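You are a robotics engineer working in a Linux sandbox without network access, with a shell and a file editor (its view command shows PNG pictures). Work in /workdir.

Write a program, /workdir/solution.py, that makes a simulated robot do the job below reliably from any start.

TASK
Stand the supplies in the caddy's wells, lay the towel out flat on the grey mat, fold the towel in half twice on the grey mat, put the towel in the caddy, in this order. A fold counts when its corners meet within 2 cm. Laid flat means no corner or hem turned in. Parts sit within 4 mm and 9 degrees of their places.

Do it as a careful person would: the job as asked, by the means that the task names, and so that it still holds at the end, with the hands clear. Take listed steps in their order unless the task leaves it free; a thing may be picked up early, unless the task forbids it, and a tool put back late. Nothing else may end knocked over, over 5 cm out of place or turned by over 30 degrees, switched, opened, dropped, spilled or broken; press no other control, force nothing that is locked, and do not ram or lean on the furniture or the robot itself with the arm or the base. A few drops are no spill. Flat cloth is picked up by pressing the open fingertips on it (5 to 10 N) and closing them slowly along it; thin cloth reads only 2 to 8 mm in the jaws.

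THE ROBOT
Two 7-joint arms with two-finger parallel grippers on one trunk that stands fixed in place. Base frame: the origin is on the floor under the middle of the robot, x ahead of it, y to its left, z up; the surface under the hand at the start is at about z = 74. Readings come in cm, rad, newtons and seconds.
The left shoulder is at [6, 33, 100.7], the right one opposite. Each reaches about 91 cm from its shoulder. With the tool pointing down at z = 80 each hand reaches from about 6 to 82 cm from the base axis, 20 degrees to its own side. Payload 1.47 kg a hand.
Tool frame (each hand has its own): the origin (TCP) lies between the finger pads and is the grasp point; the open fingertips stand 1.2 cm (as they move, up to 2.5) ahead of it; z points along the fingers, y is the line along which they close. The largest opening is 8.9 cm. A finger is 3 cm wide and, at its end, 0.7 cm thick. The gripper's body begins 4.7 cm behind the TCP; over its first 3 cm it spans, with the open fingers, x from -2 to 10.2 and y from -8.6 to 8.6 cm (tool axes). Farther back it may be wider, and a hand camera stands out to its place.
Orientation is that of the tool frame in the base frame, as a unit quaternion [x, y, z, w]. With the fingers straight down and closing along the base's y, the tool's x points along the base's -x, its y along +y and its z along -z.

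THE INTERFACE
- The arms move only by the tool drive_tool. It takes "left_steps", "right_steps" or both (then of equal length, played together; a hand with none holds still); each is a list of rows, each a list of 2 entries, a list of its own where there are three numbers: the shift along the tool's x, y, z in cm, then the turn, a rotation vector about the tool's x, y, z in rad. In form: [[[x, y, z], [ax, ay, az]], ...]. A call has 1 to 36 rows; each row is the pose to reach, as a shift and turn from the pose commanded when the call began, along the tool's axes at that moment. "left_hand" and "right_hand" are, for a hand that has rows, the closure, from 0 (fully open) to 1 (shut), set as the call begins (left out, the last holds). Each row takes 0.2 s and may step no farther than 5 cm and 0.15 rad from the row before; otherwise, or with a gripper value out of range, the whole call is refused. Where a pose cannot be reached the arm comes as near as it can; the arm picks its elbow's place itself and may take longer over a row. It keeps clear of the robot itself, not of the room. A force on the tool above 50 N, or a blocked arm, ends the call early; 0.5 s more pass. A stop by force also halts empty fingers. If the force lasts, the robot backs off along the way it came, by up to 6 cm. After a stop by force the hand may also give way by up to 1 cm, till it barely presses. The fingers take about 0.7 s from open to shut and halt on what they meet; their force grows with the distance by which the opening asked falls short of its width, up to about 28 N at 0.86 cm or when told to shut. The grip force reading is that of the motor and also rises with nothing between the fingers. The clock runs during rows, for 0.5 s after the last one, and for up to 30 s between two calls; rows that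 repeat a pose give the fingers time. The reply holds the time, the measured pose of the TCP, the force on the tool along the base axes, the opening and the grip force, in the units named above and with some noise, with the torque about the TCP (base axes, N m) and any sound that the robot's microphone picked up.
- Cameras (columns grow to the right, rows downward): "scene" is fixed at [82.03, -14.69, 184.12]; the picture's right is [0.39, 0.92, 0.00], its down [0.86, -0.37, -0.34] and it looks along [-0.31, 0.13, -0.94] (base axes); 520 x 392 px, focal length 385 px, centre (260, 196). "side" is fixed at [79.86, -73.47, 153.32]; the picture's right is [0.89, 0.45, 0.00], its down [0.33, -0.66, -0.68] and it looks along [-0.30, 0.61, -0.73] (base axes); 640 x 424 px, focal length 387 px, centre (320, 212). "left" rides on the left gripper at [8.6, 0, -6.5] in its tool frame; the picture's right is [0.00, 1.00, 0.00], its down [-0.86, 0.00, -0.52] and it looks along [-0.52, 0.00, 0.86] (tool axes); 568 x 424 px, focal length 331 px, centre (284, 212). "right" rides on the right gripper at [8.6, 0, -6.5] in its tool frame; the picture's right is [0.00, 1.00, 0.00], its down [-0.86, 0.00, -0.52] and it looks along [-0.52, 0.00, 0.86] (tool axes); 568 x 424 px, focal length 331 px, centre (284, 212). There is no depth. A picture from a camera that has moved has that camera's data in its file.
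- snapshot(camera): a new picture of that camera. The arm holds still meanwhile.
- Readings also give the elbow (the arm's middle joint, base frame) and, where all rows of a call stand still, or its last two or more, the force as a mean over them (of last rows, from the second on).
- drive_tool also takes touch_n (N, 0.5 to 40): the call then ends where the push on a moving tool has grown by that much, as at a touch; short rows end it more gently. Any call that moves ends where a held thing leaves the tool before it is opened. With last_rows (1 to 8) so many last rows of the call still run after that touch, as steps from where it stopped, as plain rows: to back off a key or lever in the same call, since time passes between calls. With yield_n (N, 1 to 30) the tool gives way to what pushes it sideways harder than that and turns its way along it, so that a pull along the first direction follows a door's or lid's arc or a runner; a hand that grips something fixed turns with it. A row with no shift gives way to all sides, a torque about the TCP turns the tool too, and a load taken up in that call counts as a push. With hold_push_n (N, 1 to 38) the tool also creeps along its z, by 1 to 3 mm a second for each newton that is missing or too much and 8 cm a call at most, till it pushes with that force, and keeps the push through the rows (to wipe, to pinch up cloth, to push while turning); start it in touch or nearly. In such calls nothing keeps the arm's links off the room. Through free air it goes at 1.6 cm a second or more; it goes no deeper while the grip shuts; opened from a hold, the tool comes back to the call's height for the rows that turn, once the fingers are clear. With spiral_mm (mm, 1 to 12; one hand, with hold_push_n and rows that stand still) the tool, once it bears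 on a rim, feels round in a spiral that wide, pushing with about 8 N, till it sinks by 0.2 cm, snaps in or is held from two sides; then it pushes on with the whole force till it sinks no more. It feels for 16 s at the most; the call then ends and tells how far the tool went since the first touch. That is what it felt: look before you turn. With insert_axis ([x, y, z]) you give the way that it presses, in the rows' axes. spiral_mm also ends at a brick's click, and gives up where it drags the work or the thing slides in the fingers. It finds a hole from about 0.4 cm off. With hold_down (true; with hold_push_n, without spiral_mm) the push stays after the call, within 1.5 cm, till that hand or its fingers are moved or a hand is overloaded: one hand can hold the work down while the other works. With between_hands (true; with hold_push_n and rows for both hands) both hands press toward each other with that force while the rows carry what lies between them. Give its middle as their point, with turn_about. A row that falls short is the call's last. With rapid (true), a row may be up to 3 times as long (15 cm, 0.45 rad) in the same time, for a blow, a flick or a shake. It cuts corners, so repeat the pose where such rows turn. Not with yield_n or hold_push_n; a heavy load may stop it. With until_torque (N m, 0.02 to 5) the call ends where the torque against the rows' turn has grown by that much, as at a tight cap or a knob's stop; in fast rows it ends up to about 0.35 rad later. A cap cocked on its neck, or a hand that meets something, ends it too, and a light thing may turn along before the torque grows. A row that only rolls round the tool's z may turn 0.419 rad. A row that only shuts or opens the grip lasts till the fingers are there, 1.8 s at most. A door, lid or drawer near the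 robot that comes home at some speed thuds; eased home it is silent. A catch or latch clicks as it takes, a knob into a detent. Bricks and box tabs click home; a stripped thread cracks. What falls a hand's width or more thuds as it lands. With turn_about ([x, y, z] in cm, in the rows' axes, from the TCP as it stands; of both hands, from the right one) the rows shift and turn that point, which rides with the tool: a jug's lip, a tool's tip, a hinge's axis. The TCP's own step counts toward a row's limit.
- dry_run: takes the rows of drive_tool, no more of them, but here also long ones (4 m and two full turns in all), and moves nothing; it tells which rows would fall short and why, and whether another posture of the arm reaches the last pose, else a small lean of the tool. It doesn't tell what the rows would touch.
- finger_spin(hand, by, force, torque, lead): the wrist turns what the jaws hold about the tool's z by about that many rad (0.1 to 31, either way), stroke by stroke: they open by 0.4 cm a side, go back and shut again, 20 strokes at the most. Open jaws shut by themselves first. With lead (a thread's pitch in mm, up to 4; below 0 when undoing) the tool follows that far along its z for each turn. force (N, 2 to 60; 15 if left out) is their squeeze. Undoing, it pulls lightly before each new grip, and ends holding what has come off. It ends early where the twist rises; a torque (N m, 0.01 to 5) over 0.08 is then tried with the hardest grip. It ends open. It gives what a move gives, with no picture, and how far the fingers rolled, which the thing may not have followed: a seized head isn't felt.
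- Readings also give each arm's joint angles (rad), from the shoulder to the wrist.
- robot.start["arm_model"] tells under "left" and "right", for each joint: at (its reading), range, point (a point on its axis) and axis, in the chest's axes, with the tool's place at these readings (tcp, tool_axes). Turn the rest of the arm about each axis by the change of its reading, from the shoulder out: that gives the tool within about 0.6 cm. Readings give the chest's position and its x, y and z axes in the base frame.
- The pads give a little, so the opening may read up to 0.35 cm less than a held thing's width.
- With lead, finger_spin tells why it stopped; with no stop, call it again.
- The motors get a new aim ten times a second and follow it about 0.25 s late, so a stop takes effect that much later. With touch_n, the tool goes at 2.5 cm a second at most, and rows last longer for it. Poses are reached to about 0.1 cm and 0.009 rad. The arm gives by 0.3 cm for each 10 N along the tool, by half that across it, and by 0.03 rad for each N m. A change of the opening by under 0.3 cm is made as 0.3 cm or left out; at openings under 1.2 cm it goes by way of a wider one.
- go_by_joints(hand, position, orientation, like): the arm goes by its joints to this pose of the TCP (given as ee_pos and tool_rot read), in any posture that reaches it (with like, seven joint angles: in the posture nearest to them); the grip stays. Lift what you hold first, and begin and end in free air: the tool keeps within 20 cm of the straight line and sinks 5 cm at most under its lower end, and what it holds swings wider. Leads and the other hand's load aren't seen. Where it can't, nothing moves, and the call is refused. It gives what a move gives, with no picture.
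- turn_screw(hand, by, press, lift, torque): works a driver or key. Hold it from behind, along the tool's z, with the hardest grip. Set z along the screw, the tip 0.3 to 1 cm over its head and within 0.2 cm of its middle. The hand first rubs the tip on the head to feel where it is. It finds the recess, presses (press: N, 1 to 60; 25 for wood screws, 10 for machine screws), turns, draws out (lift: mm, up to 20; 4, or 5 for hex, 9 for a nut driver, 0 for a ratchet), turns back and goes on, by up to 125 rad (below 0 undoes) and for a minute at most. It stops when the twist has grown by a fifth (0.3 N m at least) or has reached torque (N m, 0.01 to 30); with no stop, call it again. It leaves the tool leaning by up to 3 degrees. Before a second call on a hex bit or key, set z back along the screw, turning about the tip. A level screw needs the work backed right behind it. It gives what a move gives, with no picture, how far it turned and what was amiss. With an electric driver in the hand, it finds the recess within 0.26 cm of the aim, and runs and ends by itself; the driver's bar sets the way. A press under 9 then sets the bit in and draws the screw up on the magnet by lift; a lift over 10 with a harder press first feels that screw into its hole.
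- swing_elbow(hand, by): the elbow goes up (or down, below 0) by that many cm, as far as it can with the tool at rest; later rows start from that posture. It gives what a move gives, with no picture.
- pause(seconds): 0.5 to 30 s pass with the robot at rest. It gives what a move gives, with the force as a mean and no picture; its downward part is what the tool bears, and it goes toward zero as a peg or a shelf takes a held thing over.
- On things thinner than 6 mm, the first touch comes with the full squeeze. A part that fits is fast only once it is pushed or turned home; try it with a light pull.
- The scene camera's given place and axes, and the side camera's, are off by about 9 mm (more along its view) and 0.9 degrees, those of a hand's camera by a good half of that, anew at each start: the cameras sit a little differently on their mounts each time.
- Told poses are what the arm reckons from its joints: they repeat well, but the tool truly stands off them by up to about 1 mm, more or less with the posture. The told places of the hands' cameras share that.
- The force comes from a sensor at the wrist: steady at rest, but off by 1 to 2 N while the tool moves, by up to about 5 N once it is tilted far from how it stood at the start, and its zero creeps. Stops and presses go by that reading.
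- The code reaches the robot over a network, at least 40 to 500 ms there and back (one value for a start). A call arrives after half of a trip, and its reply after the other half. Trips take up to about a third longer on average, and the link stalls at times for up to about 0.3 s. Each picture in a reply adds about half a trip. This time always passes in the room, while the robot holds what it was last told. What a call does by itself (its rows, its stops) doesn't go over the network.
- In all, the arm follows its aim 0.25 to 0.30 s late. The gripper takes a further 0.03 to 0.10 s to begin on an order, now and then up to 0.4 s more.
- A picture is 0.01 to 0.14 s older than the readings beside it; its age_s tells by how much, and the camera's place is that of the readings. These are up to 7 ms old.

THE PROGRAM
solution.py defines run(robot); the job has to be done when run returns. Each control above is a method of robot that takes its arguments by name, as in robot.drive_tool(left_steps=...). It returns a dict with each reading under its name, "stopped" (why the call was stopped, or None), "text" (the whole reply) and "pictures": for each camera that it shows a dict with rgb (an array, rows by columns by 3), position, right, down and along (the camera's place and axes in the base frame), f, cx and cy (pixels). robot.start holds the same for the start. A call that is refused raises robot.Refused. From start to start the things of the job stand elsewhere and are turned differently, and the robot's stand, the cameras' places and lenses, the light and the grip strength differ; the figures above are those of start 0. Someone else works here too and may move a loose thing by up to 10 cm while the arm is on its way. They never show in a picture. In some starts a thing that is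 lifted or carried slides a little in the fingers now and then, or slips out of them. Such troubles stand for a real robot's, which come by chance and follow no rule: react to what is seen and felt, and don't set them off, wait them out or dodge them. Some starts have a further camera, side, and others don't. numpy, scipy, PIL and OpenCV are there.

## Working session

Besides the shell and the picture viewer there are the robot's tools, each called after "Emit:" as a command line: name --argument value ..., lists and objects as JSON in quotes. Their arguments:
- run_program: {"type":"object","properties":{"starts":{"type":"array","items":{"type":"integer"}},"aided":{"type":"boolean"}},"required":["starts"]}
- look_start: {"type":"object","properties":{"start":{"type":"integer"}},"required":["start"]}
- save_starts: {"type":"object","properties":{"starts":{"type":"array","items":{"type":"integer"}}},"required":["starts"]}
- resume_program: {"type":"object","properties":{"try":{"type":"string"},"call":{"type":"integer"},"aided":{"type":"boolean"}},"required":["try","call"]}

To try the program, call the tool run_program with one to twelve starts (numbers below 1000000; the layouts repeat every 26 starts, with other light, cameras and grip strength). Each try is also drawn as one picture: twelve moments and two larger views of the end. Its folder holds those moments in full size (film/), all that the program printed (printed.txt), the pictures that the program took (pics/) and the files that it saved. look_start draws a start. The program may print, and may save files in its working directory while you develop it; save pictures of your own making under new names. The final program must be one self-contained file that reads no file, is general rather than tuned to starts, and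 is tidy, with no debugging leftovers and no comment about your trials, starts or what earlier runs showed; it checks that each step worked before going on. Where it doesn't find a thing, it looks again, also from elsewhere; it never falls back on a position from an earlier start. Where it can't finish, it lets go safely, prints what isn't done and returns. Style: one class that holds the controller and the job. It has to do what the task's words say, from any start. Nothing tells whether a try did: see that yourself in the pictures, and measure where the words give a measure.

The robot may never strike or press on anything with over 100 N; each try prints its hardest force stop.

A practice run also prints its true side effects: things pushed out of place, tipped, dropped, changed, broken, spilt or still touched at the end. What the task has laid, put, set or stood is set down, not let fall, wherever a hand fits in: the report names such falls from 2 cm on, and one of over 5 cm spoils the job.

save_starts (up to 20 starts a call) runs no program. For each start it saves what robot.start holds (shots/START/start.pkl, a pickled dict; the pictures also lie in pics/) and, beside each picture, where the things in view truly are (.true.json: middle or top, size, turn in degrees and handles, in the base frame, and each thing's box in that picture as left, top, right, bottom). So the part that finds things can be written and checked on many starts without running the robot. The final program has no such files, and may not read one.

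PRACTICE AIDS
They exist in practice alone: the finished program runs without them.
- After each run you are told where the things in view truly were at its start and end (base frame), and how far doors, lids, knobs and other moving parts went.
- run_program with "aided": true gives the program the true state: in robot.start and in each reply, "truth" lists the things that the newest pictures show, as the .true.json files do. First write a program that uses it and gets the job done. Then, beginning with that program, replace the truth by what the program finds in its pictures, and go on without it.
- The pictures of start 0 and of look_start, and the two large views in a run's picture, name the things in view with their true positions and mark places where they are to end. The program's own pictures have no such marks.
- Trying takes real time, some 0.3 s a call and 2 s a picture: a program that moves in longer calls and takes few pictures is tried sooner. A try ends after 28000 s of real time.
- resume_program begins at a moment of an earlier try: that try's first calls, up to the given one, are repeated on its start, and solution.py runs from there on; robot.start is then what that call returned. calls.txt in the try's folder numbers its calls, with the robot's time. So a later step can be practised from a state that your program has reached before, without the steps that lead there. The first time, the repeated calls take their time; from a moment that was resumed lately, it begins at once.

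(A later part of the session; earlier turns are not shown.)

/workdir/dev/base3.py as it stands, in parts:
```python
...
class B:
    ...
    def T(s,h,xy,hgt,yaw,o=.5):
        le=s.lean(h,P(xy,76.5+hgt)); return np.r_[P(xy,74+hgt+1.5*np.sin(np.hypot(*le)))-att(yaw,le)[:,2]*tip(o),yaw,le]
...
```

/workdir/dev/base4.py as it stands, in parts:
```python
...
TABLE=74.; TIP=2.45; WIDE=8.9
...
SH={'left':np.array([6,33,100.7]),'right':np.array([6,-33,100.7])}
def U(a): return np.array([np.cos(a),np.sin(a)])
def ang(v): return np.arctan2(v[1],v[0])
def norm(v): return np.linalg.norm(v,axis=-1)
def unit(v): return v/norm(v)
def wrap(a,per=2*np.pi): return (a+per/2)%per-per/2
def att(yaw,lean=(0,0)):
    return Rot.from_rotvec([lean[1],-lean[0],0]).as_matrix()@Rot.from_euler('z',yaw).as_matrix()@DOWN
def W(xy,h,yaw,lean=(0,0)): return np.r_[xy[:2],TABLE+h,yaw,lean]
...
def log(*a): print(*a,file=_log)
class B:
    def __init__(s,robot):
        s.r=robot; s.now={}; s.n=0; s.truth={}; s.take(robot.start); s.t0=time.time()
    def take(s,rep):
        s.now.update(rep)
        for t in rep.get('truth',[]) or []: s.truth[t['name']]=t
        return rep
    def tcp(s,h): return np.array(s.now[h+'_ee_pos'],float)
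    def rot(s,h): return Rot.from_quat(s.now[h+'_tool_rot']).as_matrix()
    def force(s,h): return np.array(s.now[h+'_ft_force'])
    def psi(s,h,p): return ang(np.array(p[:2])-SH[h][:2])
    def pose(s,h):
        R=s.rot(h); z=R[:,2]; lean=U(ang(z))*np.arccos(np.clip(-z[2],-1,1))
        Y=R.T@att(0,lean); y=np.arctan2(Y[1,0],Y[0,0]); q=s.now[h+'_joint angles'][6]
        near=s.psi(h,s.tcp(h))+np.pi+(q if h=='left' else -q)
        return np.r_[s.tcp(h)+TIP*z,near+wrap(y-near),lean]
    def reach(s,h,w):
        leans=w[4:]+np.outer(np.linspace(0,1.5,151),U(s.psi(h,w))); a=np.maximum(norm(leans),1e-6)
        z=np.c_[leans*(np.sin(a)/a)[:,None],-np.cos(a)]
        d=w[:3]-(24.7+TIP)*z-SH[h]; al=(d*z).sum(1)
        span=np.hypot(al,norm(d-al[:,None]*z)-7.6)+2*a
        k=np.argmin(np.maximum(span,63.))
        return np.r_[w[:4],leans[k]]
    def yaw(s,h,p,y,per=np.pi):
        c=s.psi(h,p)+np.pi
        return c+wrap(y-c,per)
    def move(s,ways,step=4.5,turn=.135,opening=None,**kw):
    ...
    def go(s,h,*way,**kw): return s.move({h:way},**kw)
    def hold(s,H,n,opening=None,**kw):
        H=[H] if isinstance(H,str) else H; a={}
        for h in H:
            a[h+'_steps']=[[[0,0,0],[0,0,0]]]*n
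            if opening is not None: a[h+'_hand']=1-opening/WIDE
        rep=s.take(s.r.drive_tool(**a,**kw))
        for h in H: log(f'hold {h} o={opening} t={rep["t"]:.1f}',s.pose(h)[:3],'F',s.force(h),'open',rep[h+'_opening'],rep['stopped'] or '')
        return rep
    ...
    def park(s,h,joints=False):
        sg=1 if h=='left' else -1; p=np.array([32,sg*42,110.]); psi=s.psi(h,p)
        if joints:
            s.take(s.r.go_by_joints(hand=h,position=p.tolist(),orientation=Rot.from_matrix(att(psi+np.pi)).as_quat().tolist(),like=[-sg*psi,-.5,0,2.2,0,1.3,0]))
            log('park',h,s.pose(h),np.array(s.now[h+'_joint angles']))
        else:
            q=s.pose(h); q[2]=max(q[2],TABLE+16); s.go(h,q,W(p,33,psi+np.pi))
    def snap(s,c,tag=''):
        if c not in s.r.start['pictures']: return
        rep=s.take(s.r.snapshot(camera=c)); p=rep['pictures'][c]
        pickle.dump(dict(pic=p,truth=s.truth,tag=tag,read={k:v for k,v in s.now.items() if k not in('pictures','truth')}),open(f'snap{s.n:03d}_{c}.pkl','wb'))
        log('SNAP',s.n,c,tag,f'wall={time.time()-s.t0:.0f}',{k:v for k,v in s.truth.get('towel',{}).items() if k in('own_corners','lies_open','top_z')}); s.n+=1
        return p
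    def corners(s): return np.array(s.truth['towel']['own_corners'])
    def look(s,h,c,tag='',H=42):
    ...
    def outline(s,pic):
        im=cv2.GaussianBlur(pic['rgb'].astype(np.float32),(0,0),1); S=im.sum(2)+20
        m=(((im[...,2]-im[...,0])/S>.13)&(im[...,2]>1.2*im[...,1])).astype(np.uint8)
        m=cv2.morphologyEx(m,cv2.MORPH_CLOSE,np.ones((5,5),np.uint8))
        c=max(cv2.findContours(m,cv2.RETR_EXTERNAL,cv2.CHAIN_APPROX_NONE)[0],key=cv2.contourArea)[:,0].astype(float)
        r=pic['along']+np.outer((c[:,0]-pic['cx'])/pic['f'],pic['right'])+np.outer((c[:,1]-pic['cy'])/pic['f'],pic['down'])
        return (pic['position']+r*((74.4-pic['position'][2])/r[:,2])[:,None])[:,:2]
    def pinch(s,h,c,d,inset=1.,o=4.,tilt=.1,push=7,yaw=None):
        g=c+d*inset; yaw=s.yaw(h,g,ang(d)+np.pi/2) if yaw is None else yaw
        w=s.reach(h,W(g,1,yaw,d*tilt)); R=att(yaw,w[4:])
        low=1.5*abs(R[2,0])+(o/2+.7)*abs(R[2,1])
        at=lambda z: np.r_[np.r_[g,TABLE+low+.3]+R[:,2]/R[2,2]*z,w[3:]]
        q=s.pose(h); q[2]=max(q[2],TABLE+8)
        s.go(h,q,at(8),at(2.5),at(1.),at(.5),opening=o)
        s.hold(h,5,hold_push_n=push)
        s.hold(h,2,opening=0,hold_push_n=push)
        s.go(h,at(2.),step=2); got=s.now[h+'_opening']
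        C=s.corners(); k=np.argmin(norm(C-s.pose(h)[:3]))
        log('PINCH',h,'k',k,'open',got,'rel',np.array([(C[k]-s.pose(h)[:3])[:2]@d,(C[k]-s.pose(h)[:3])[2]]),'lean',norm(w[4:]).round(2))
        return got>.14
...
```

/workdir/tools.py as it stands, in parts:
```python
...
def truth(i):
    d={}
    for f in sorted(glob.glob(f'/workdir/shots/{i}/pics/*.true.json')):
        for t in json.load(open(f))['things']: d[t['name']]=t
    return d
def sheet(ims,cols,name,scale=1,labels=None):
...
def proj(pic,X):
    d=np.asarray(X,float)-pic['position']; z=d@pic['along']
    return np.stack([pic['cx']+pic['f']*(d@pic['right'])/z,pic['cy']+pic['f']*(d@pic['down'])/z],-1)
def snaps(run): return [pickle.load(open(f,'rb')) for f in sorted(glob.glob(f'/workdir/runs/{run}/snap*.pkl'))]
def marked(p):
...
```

View /workdir/v/a.png

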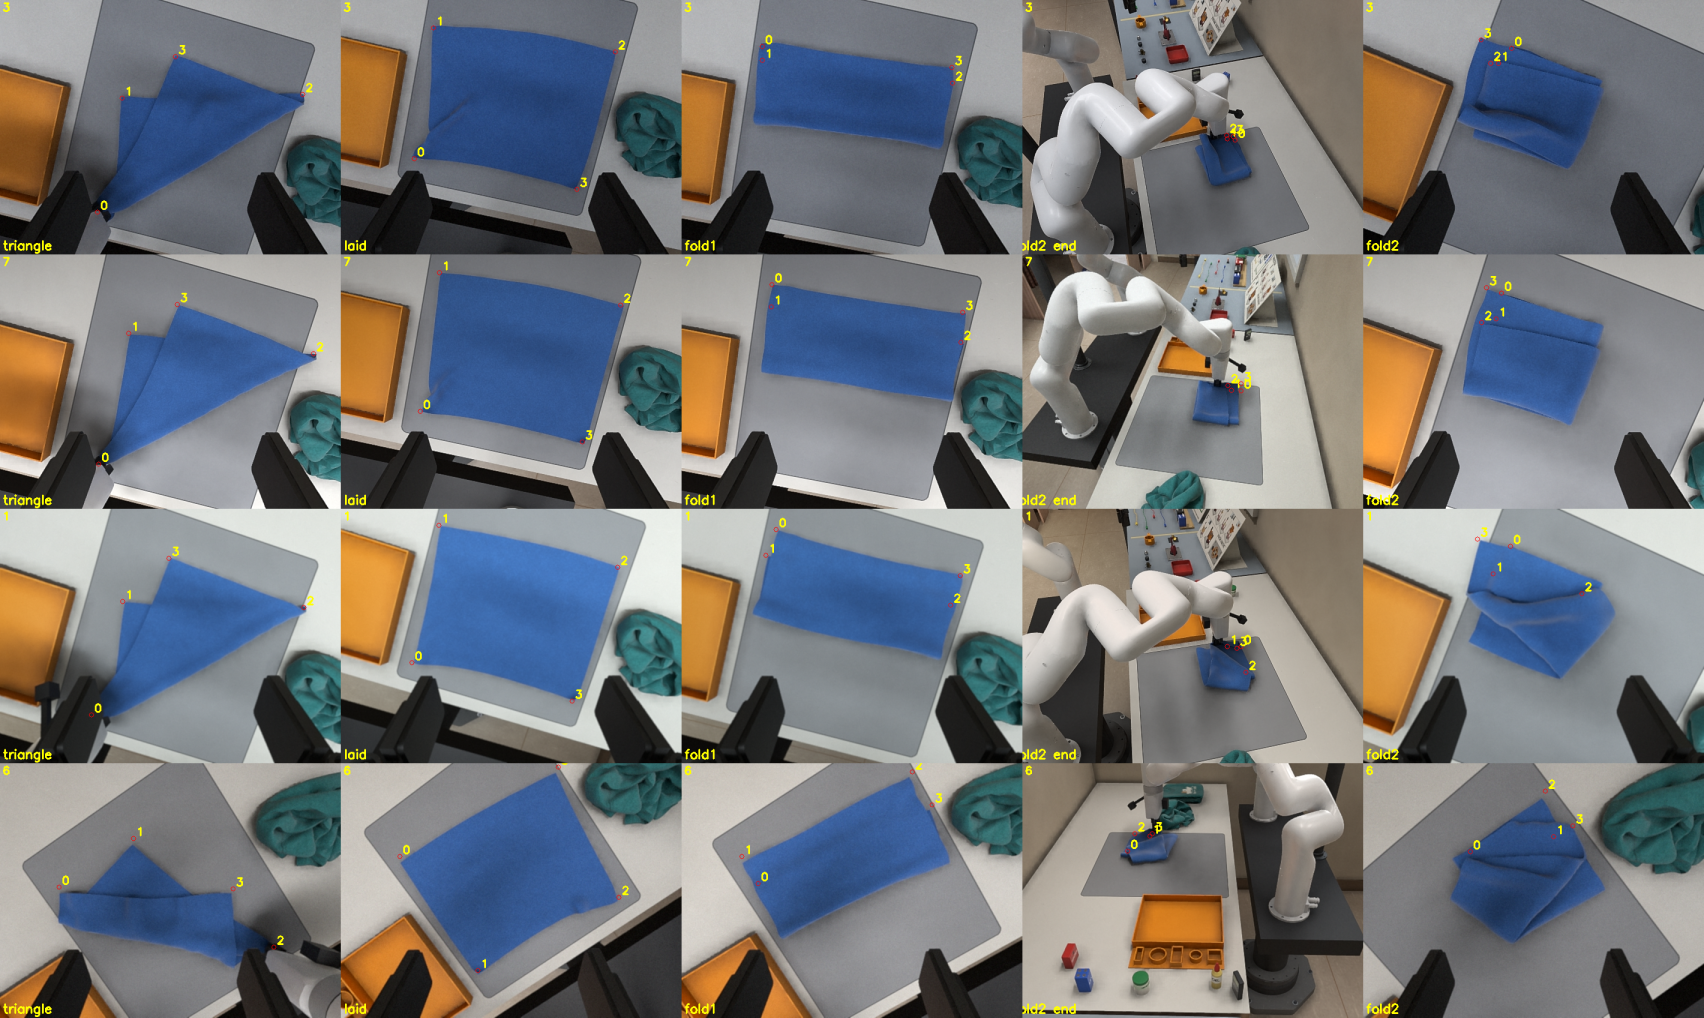

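```bash
cd /workdir; python3 - <<'EOF'
from tools import *
ims=[]
def crop(run,tag,s=200):
    p=[p for p in snaps(run) if p['tag']==tag][-1]; u=proj(p['pic'],p['truth']['towel']['own_corners']); c=(u.max(0)+u.min(0))/2; r=int(max((u.max(0)-u.min(0)).max()/2+25,60))
    im=cv2.getRectSubPix(marked(p),(2*r,2*r),tuple(c)); return cv2.resize(im,(420,420),interpolation=cv2.INTER_CUBIC)
for s,t in [(14,'diag'),(14,'triangle'),(9,'diag'),(9,'triangle'),(4,'diag'),(6,'diag'),(7,'laid'),(7,'fold2')]: ims.append(crop(f'011_start{s}',t))
sheet(ims,4,'v/a.png')
EOF
```

```text
(no output)
```

View /workdir/v/a.png

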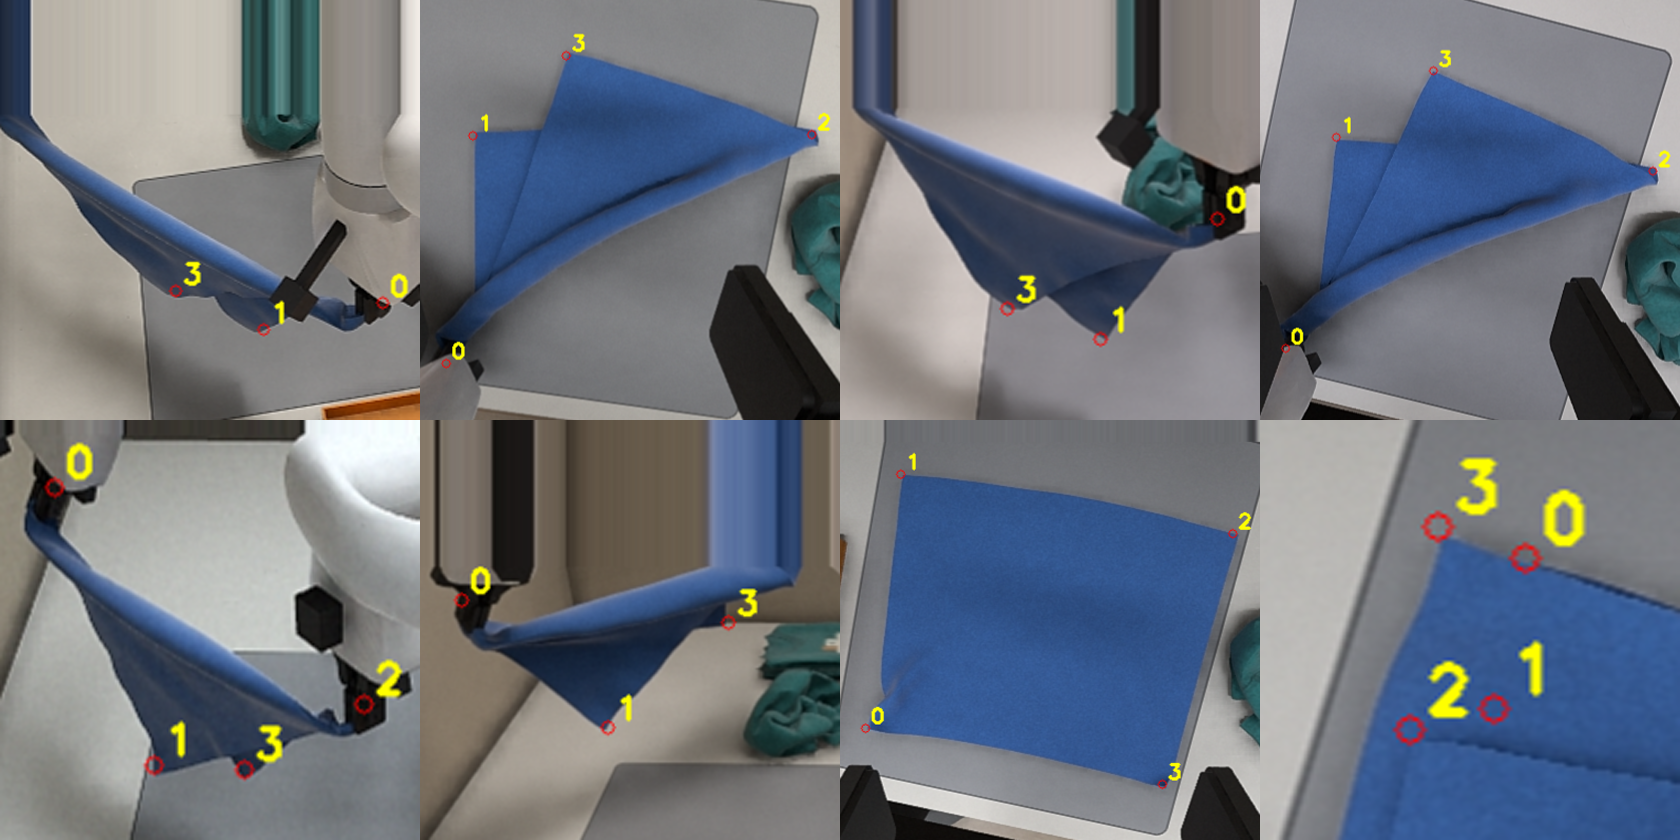

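```bash
cd /workdir; python3 - <<'EOF'
src=open('dev/base4.py').read()
head=src[:src.index('    def pinch(s')]
head=head.replace("def reach(s,h,w):\n        leans=w[4:]+np.outer(np.linspace(0,1.5,151),U(s.psi(h,w)))","def reach(s,h,w,u=None):\n        leans=w[4:]+np.outer(np.linspace(0,1.5,151),U(s.psi(h,w)) if u is None else u)")
head=head.replace("class B:","def perp(v): return np.array([-v[1],v[0]])\nclass B:")
tail='''
    def pinch(s,h,c,d,inset=1.,o=4.,tilt=.1,push=7):
        g=c+d*inset; yaw=s.yaw(h,g,ang(d)+np.pi/2); u=perp(d)*np.sign(perp(d)@U(s.psi(h,g)))
        w=s.reach(h,W(g,2,yaw,d*tilt),u)
        if norm(w[4:])>.8: w=s.reach(h,W(g,2,yaw,d*tilt))
        R=att(yaw,w[4:]); low=1.5*abs(R[2,0])+(o/2+.7)*abs(R[2,1]); g=g+u*min(1.5,4*abs(R[2,0]))*.7
        at=lambda z: np.r_[np.r_[g,TABLE+low+.3]+R[:,2]/R[2,2]*z,w[3:]]
        q=s.pose(h); q[2]=max(q[2],TABLE+8)
        if norm(q[:2]-g)<4: q=at(3)
        s.go(h,q,*([at(8)] if q[2]>TABLE+7 else []),at(2.5),at(1.),at(.5),opening=o)
        s.hold(h,5,hold_push_n=push)
        s.hold(h,2,opening=0,hold_push_n=push)
        s.go(h,at(2.)+np.r_[d*.5,0,0,0,0],step=2); got=s.now[h+'_opening']
        C=s.corners(); k=np.argmin(norm(C-s.pose(h)[:3])); r=C[k]-s.pose(h)[:3]
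        log('PINCH',h,'k',k,'open',got,'rel',np.array([r[:2]@d,r[:2]@perp(d),r[2]]),'lean',norm(w[4:]).round(2))
        return got>.14
    def seize(s,h,c,d,first={}):
        for kw in (first,dict(inset=1.6,o=5),dict(inset=2.2,tilt=0)):
            if s.pinch(h,c,d,**kw): return True
        return False
    def corner(s,h,c,b):
        if norm(s.reach(h,W(c,2,0))[4:])<.05: return s.seize(h,c,b)
        u=U(s.psi(h,c)); d,e=sorted([U(ang(b)+np.pi/4),U(ang(b)-np.pi/4)],key=lambda v:abs(v@u))
        return s.seize(h,c+e*1.6,d)
    def release(s,H,o=3.):
        H=[H] if isinstance(H,str) else H
        s.hold(H,2,opening=o)
        s.move({h:[s.pose(h)+np.r_[-att(0,s.pose(h)[4:])[:,2]*3,0,0,0],s.pose(h)+[0,0,10,0,0,0]] for h in H},step=3)
    def snapc(s,c,r=1.2):
        C=s.corners()[:,:2]; k=np.argmin(norm(C-c)); log('SEEN',c,'k',k,'off',C[k]-c)
        return C[k] if norm(C[k]-c)<r else c
    def taut(s,at,w0,w1):
        for w in np.arange(w0,w1+.1,1.2):
            s.move({h:[p,p] for h,p in at(w).items()},step=2)
            u=unit(s.pose('right')[:3]-s.pose('left')[:3]); T=(s.force('left')-s.force('right'))@u/2
            log('TAUT',w.round(1),T.round(2))
            if w==w0: T0=min(T,.8)
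            if T-T0>1.2: break
        return w
    def gap(s): return norm(s.pose('left')[:2]-s.pose('right')[:2])
    def setup(s):
        s.m=m=np.array(s.truth['grey mat']['top'][:2]); s.cad=np.array(s.truth['caddy']['top'][:2])
        s.M,s.O,s.sg=('right','left',1) if s.m[1]<0 else ('left','right',-1)
        dy=abs(m[1]+s.sg*19-SH[s.O][1]); s.xf=np.clip(6+np.sqrt(80**2-dy**2),m[0]+6.5,m[0]+15); s.ye=m[1]+s.sg*(19.5 if s.xf>m[0]+7 else 21.3)-.5
    def spread(s,pts):
        m,M,O,sg=s.m,s.M,s.O,s.sg
        N=m+[-18,15*sg]; d=U(-sg*np.pi/4); n=U(sg*np.pi/4); mid=pts.mean(0)
        c=s.snapc(pts[np.argmax(norm(pts-mid)+.5*(pts-mid)@unit(m-mid))],3)
        if not s.corner(M,c,unit(mid-c)): return
        y=s.pose(M)[3]; y2=s.yaw(M,m,ang(d)+np.pi/2); aim=N.copy()
        s.go(M,W(c,10,y),W(m+[8,-2],32,y),W(m+[-6,0],54,y2),step=3.5)
        for _ in range(3):
            s.go(M,W(aim-d*6,54,y2),W(aim-d*6,50,y2),W(aim+d*22,24,y2),W(N+d*48,4,y2),step=3.5)
            pts=s.outline(s.look(O,N+d*4,'tube',28)); F=s.pose(M)[:2]
            c=s.snapc(pts[np.argmax(norm(pts-F))]); log('LENGTH',norm(c-F),c-N,norm(c-SH[O][:2]))
            if norm(c-SH[O][:2])<81: break
            aim+=np.clip(N-c,-8,8); s.park(O); s.go(M,W(N+d*25,28,y2),W(N+d*5,54,y2),step=3.5)
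        if not s.corner(O,c,unit(F-c)): s.release(M); s.park(O); return
        yo,ym=s.pose(O)[3],s.pose(M)[3]; mid=N+d*24; w=s.gap()
        at=lambda w,off=22,h=30:{O:W(mid+n*off-d*24,h,yo),M:W(mid+n*off+d*(w-24),h,ym)}
        s.move({h:[p,q] for (h,p),q in zip(at(w-2,0,14).items(),at(w-2).values())},step=3.5)
        w=s.taut(at,w-1,50)-1
        legs=[at(w,22,25),at(w,12,13),at(w,-1,3),at(w,-3,1.5)]
        s.move({h:[l[h] for l in legs] for h in (O,M)},step=3)
        s.release(M)
        pts=s.outline(s.look(M,mid+n*8,'triangle'))
        A=s.pose(O)[:2]; far=pts[(pts-A)@n>10]
        c=s.snapc(far[np.argmax((far-A)@unit(n+.6*d))]); log('EDGE',norm(c-A))
        if not s.corner(M,c,unit(unit(A-c)+unit(A+d*49-c))): s.release(O); s.park(O); return
        s.lay(False)
    def lay(s,toward,iron=0):
        m,M,O,sg,xf,ye=s.m,s.M,s.O,s.sg,s.xf,s.ye
        yo,ym=s.pose(O)[3],s.pose(M)[3]; w=s.gap(); xn=xf-30
        if toward: yo,ym=[y+wrap(np.pi/2-y,np.pi) for y in (yo,ym)]
        at=lambda w,x=xn+(18 if toward else 6),h=36:{O:W([x,ye],h,yo),M:W([x,ye-sg*w],h,ym)}
        s.move({O:[W(s.pose(O),12,s.pose(O)[3]),at(w-3)[O]],M:[W(s.pose(M),12,s.pose(M)[3]),at(w-3)[M]]},step=3.5)
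        w=s.taut(at,w-2,40.5)-.7; log('HELD',w)
        if toward: legs=[at(w,xf+1,33),at(w,xf+1,28),at(w,xf-12,15),at(w,xn+6,3),at(w,xn+2.7,1.2)]
        else:
            if w<32: at0=at; at=lambda w,x,h: at0(w,x,h*1.3)
            legs=[at(w,xn-1,33),at(w,xn-1,28),at(w,xn+12,15),at(w,xf-5,4)]
        s.move({h:[l[h] for l in legs] for h in (O,M)},step=3)
        if iron:
            s.hold((O,M),2,opening=3.5); ways={}
            for h in (O,M):
                p=s.pose(h); p[2]=TABLE+iron+1.5*np.sin(norm(p[4:])); ways[h]=[p,p-[5,0,0,0,0,0],p+[-5,0,10,0,0,0]]
            s.move(ways,step=2)
        else: s.release((O,M))
        s.park(O)
    def quad(s,pts):
        q=[s.snapc(pts[np.argmax(pts@[a,b*s.sg])]) for a in (-1,1) for b in (1,-1)]
        return np.array(q[:2]),np.array(q[2:])
    def take_edge(s,near,far,first={}):
        e=unit(near[1]-near[0]); d=perp(e)*np.sign(perp(e)[0])
        return all([s.seize(h,near[i]+e*1.6*(1-2*i),d,first) for i,h in enumerate((s.O,s.M))])
    def survey(s,tag): return s.outline(s.look(s.M,np.array([s.xf-15,s.m[1]]),tag,45))
    def arc(s,a,b,hgt,y,end):
        return [W(a+(b-a)*t,z,y) for t,z in ((.1,.55*hgt),(.3,.95*hgt),(.5,hgt),(.7,.9*hgt),(.9,.55*hgt),(1,end))]
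    def fold1(s,pts,hgt,inset,o,short):
        near,far=s.quad(pts); H=(s.O,s.M)
        s.take_edge(near,far,dict(inset=inset,o=o))
        A=[s.pose(h) for h in H]; e=unit(far[1]-far[0]); d=perp(e)*np.sign(perp(e)[0])
        ways=lambda: {h:s.arc(A[i][:2],far[i]+e*1.6*(1-2*i)-d*short,hgt,A[i][3],2+1.2*norm(s.reach(h,W(far[i],2,0))[4:])) for i,h in enumerate(H)}
        s.move({h:w[:4] for h,w in ways().items()},step=2.5)
        for i,h in enumerate(H):
            s.snap(h,'mid'); C=s.corners()[:,:2]; c=C[np.argmin(norm(C-far[i]))]; log('MOVED',c-far[i]); far[i]=c
        s.move({h:w[4:] for h,w in ways().items()},step=2.5); E=np.array([s.pose(h)[:2] for h in H])
        s.release(H); s.park(s.O)
        pts=s.outline(s.look(s.M,np.array([s.xf-8,s.m[1]]),'fold1',42))
        C=s.corners(); out=[]
        for i in (0,1):
            k=s.top[i]; j=s.low[i]; out.append(np.r_[C[k]-C[j],(C[k,:2]-E[i])@d,(C[j,:2]-far[i])@d])
        log('FOLD1',*out); print('f1',(hgt,inset,o,short),*[x.round(1) for x in out]); return pts
    def fold2(s,pts,hgt,inset,o,short):
        h=s.M; (cx,cy),(a,b),th=cv2.minAreaRect(pts.astype(np.float32)); u=U(np.radians(th)+(0 if a>b else np.pi/2)); u*=np.sign(u[1]*s.sg); L=max(a,b); c=np.array([cx,cy])
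        log('STRIP',c,a,b); C0=s.corners()
        s.pinch(h,c-u*L/2,u,inset,o); A=s.pose(h); got=s.now[h+'_opening']; E=c+u*(L/2-short)
        w=s.arc(A[:2],E,hgt,A[3],2.5); s.go(h,*w[:4],step=2.5); s.snap(h,'mid2')
        mv=(s.corners()-C0)[[s.top[0],s.low[0]],:2].mean(0); log('MOVED',mv); E=E+mv
        s.go(h,*s.arc(A[:2],E,hgt,A[3],2.5)[4:],step=2.5)
        s.release(h); pts=s.outline(s.look(h,c+u*10,'fold2',35)); C=s.corners()
        print('f2',(hgt,inset,o,short),got,(C[s.top[1]]-C[s.top[0]]).round(1),(C[s.low[1]]-C[s.low[0]]).round(1)); return pts,u
    def stow(s,pts,u,inset,o,push):
        h=s.M; a=pts@u; b=pts@perp(u); c=u*a.max()+perp(u)*(b.max()+b.min())/2
        s.pinch(h,c,-u,inset,o,push=push); A=s.pose(h); got=s.now[h+'_opening']
        # the body lies towards -u now and towards +x in the caddy
        y=A[3]+wrap(0-ang(-u)); cad=s.cad
        if abs(y-s.psi(h,cad)-np.pi)>2.5: y=A[3]+wrap(np.pi-ang(-u)); f=-1
        else: f=1
        X=np.array([f,0.])
        s.go(h,W(A[:2]-u*8,12,A[3]),W(A[:2]-u*14,26,A[3]),W(cad+X*11,26,y),step=3); s.snap('side','hang')
        s.go(h,W(cad+X*11,19,y),W(cad+X*2,10,y),W(cad-X*(10-inset-o/2),3.5,y),step=2.5); s.snap('side','in')
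        s.release(h); s.look(h,cad,'stowed',32); C=s.corners()
        print('stow',(inset,o,push),got,f,(C-np.r_[cad,74]).round(1).ravel())
'''
open('dev/base5.py','w').write(head+tail.lstrip('\n'))
EOF
cat dev/base5.py > solution.py; cat >> solution.py <<'EOF'
def run(robot):
    b=B(robot); b.setup(); v=int(robot.start['left_ee_pos'][0]*100)%4
    for h in ('left','right'): b.park(h,True)
    pts=b.outline(b.look(b.M,np.array(b.truth['towel']['centre'][:2]),'heap',35)); hist=[]
    for it in range(5):
        near,far=b.quad(pts); C=b.corners(); k=[np.argmin(norm(C[:,:2]-c)) for c in near]
        good=it>0 and abs(norm(near[0]-near[1])-39.5)<2.5 and max(norm(C[k,:2]-near))<1.5
        if good:
            if b.take_edge(near,far): b.lay(True,[0,.6,.9,.6][v])
            else: b.release((b.O,b.M)); b.park(b.O)
        else: b.spread(pts)
        pts=b.survey('laid2' if good else 'laid'); t=b.truth['towel']['lies_open']; hist.append(('L' if good else 'D')+str(t))
        if good and t>.93: break
    else: print(hist); return
    C=b.corners(); print(v,hist,(C-np.r_[b.m,74]).round(1).ravel())
    near,far=b.quad(pts); b.top=[np.argmin(norm(C[:,:2]-c)) for c in near]; b.low=[np.argmin(norm(C[:,:2]-c)) for c in far]
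    pts=b.fold1(pts,*[(7,1,4,3),(7,.8,3,2.3),(8.5,1,4,3),(6,1,4,3)][v])
    pts,u=b.fold2(pts,*[(10,1.6,4.5,3.5),(10,2,5.5,4.5),(12,2,5,4),(8,1.6,5,4)][v])
    b.stow(pts,u,*[(2,6,7),(2.5,6.5,10),(2,5.5,7),(3,7.5,10)][v])
EOF
python3 -c "import ast;ast.parse(open('/workdir/solution.py').read())"
```

```text
(no output)
```

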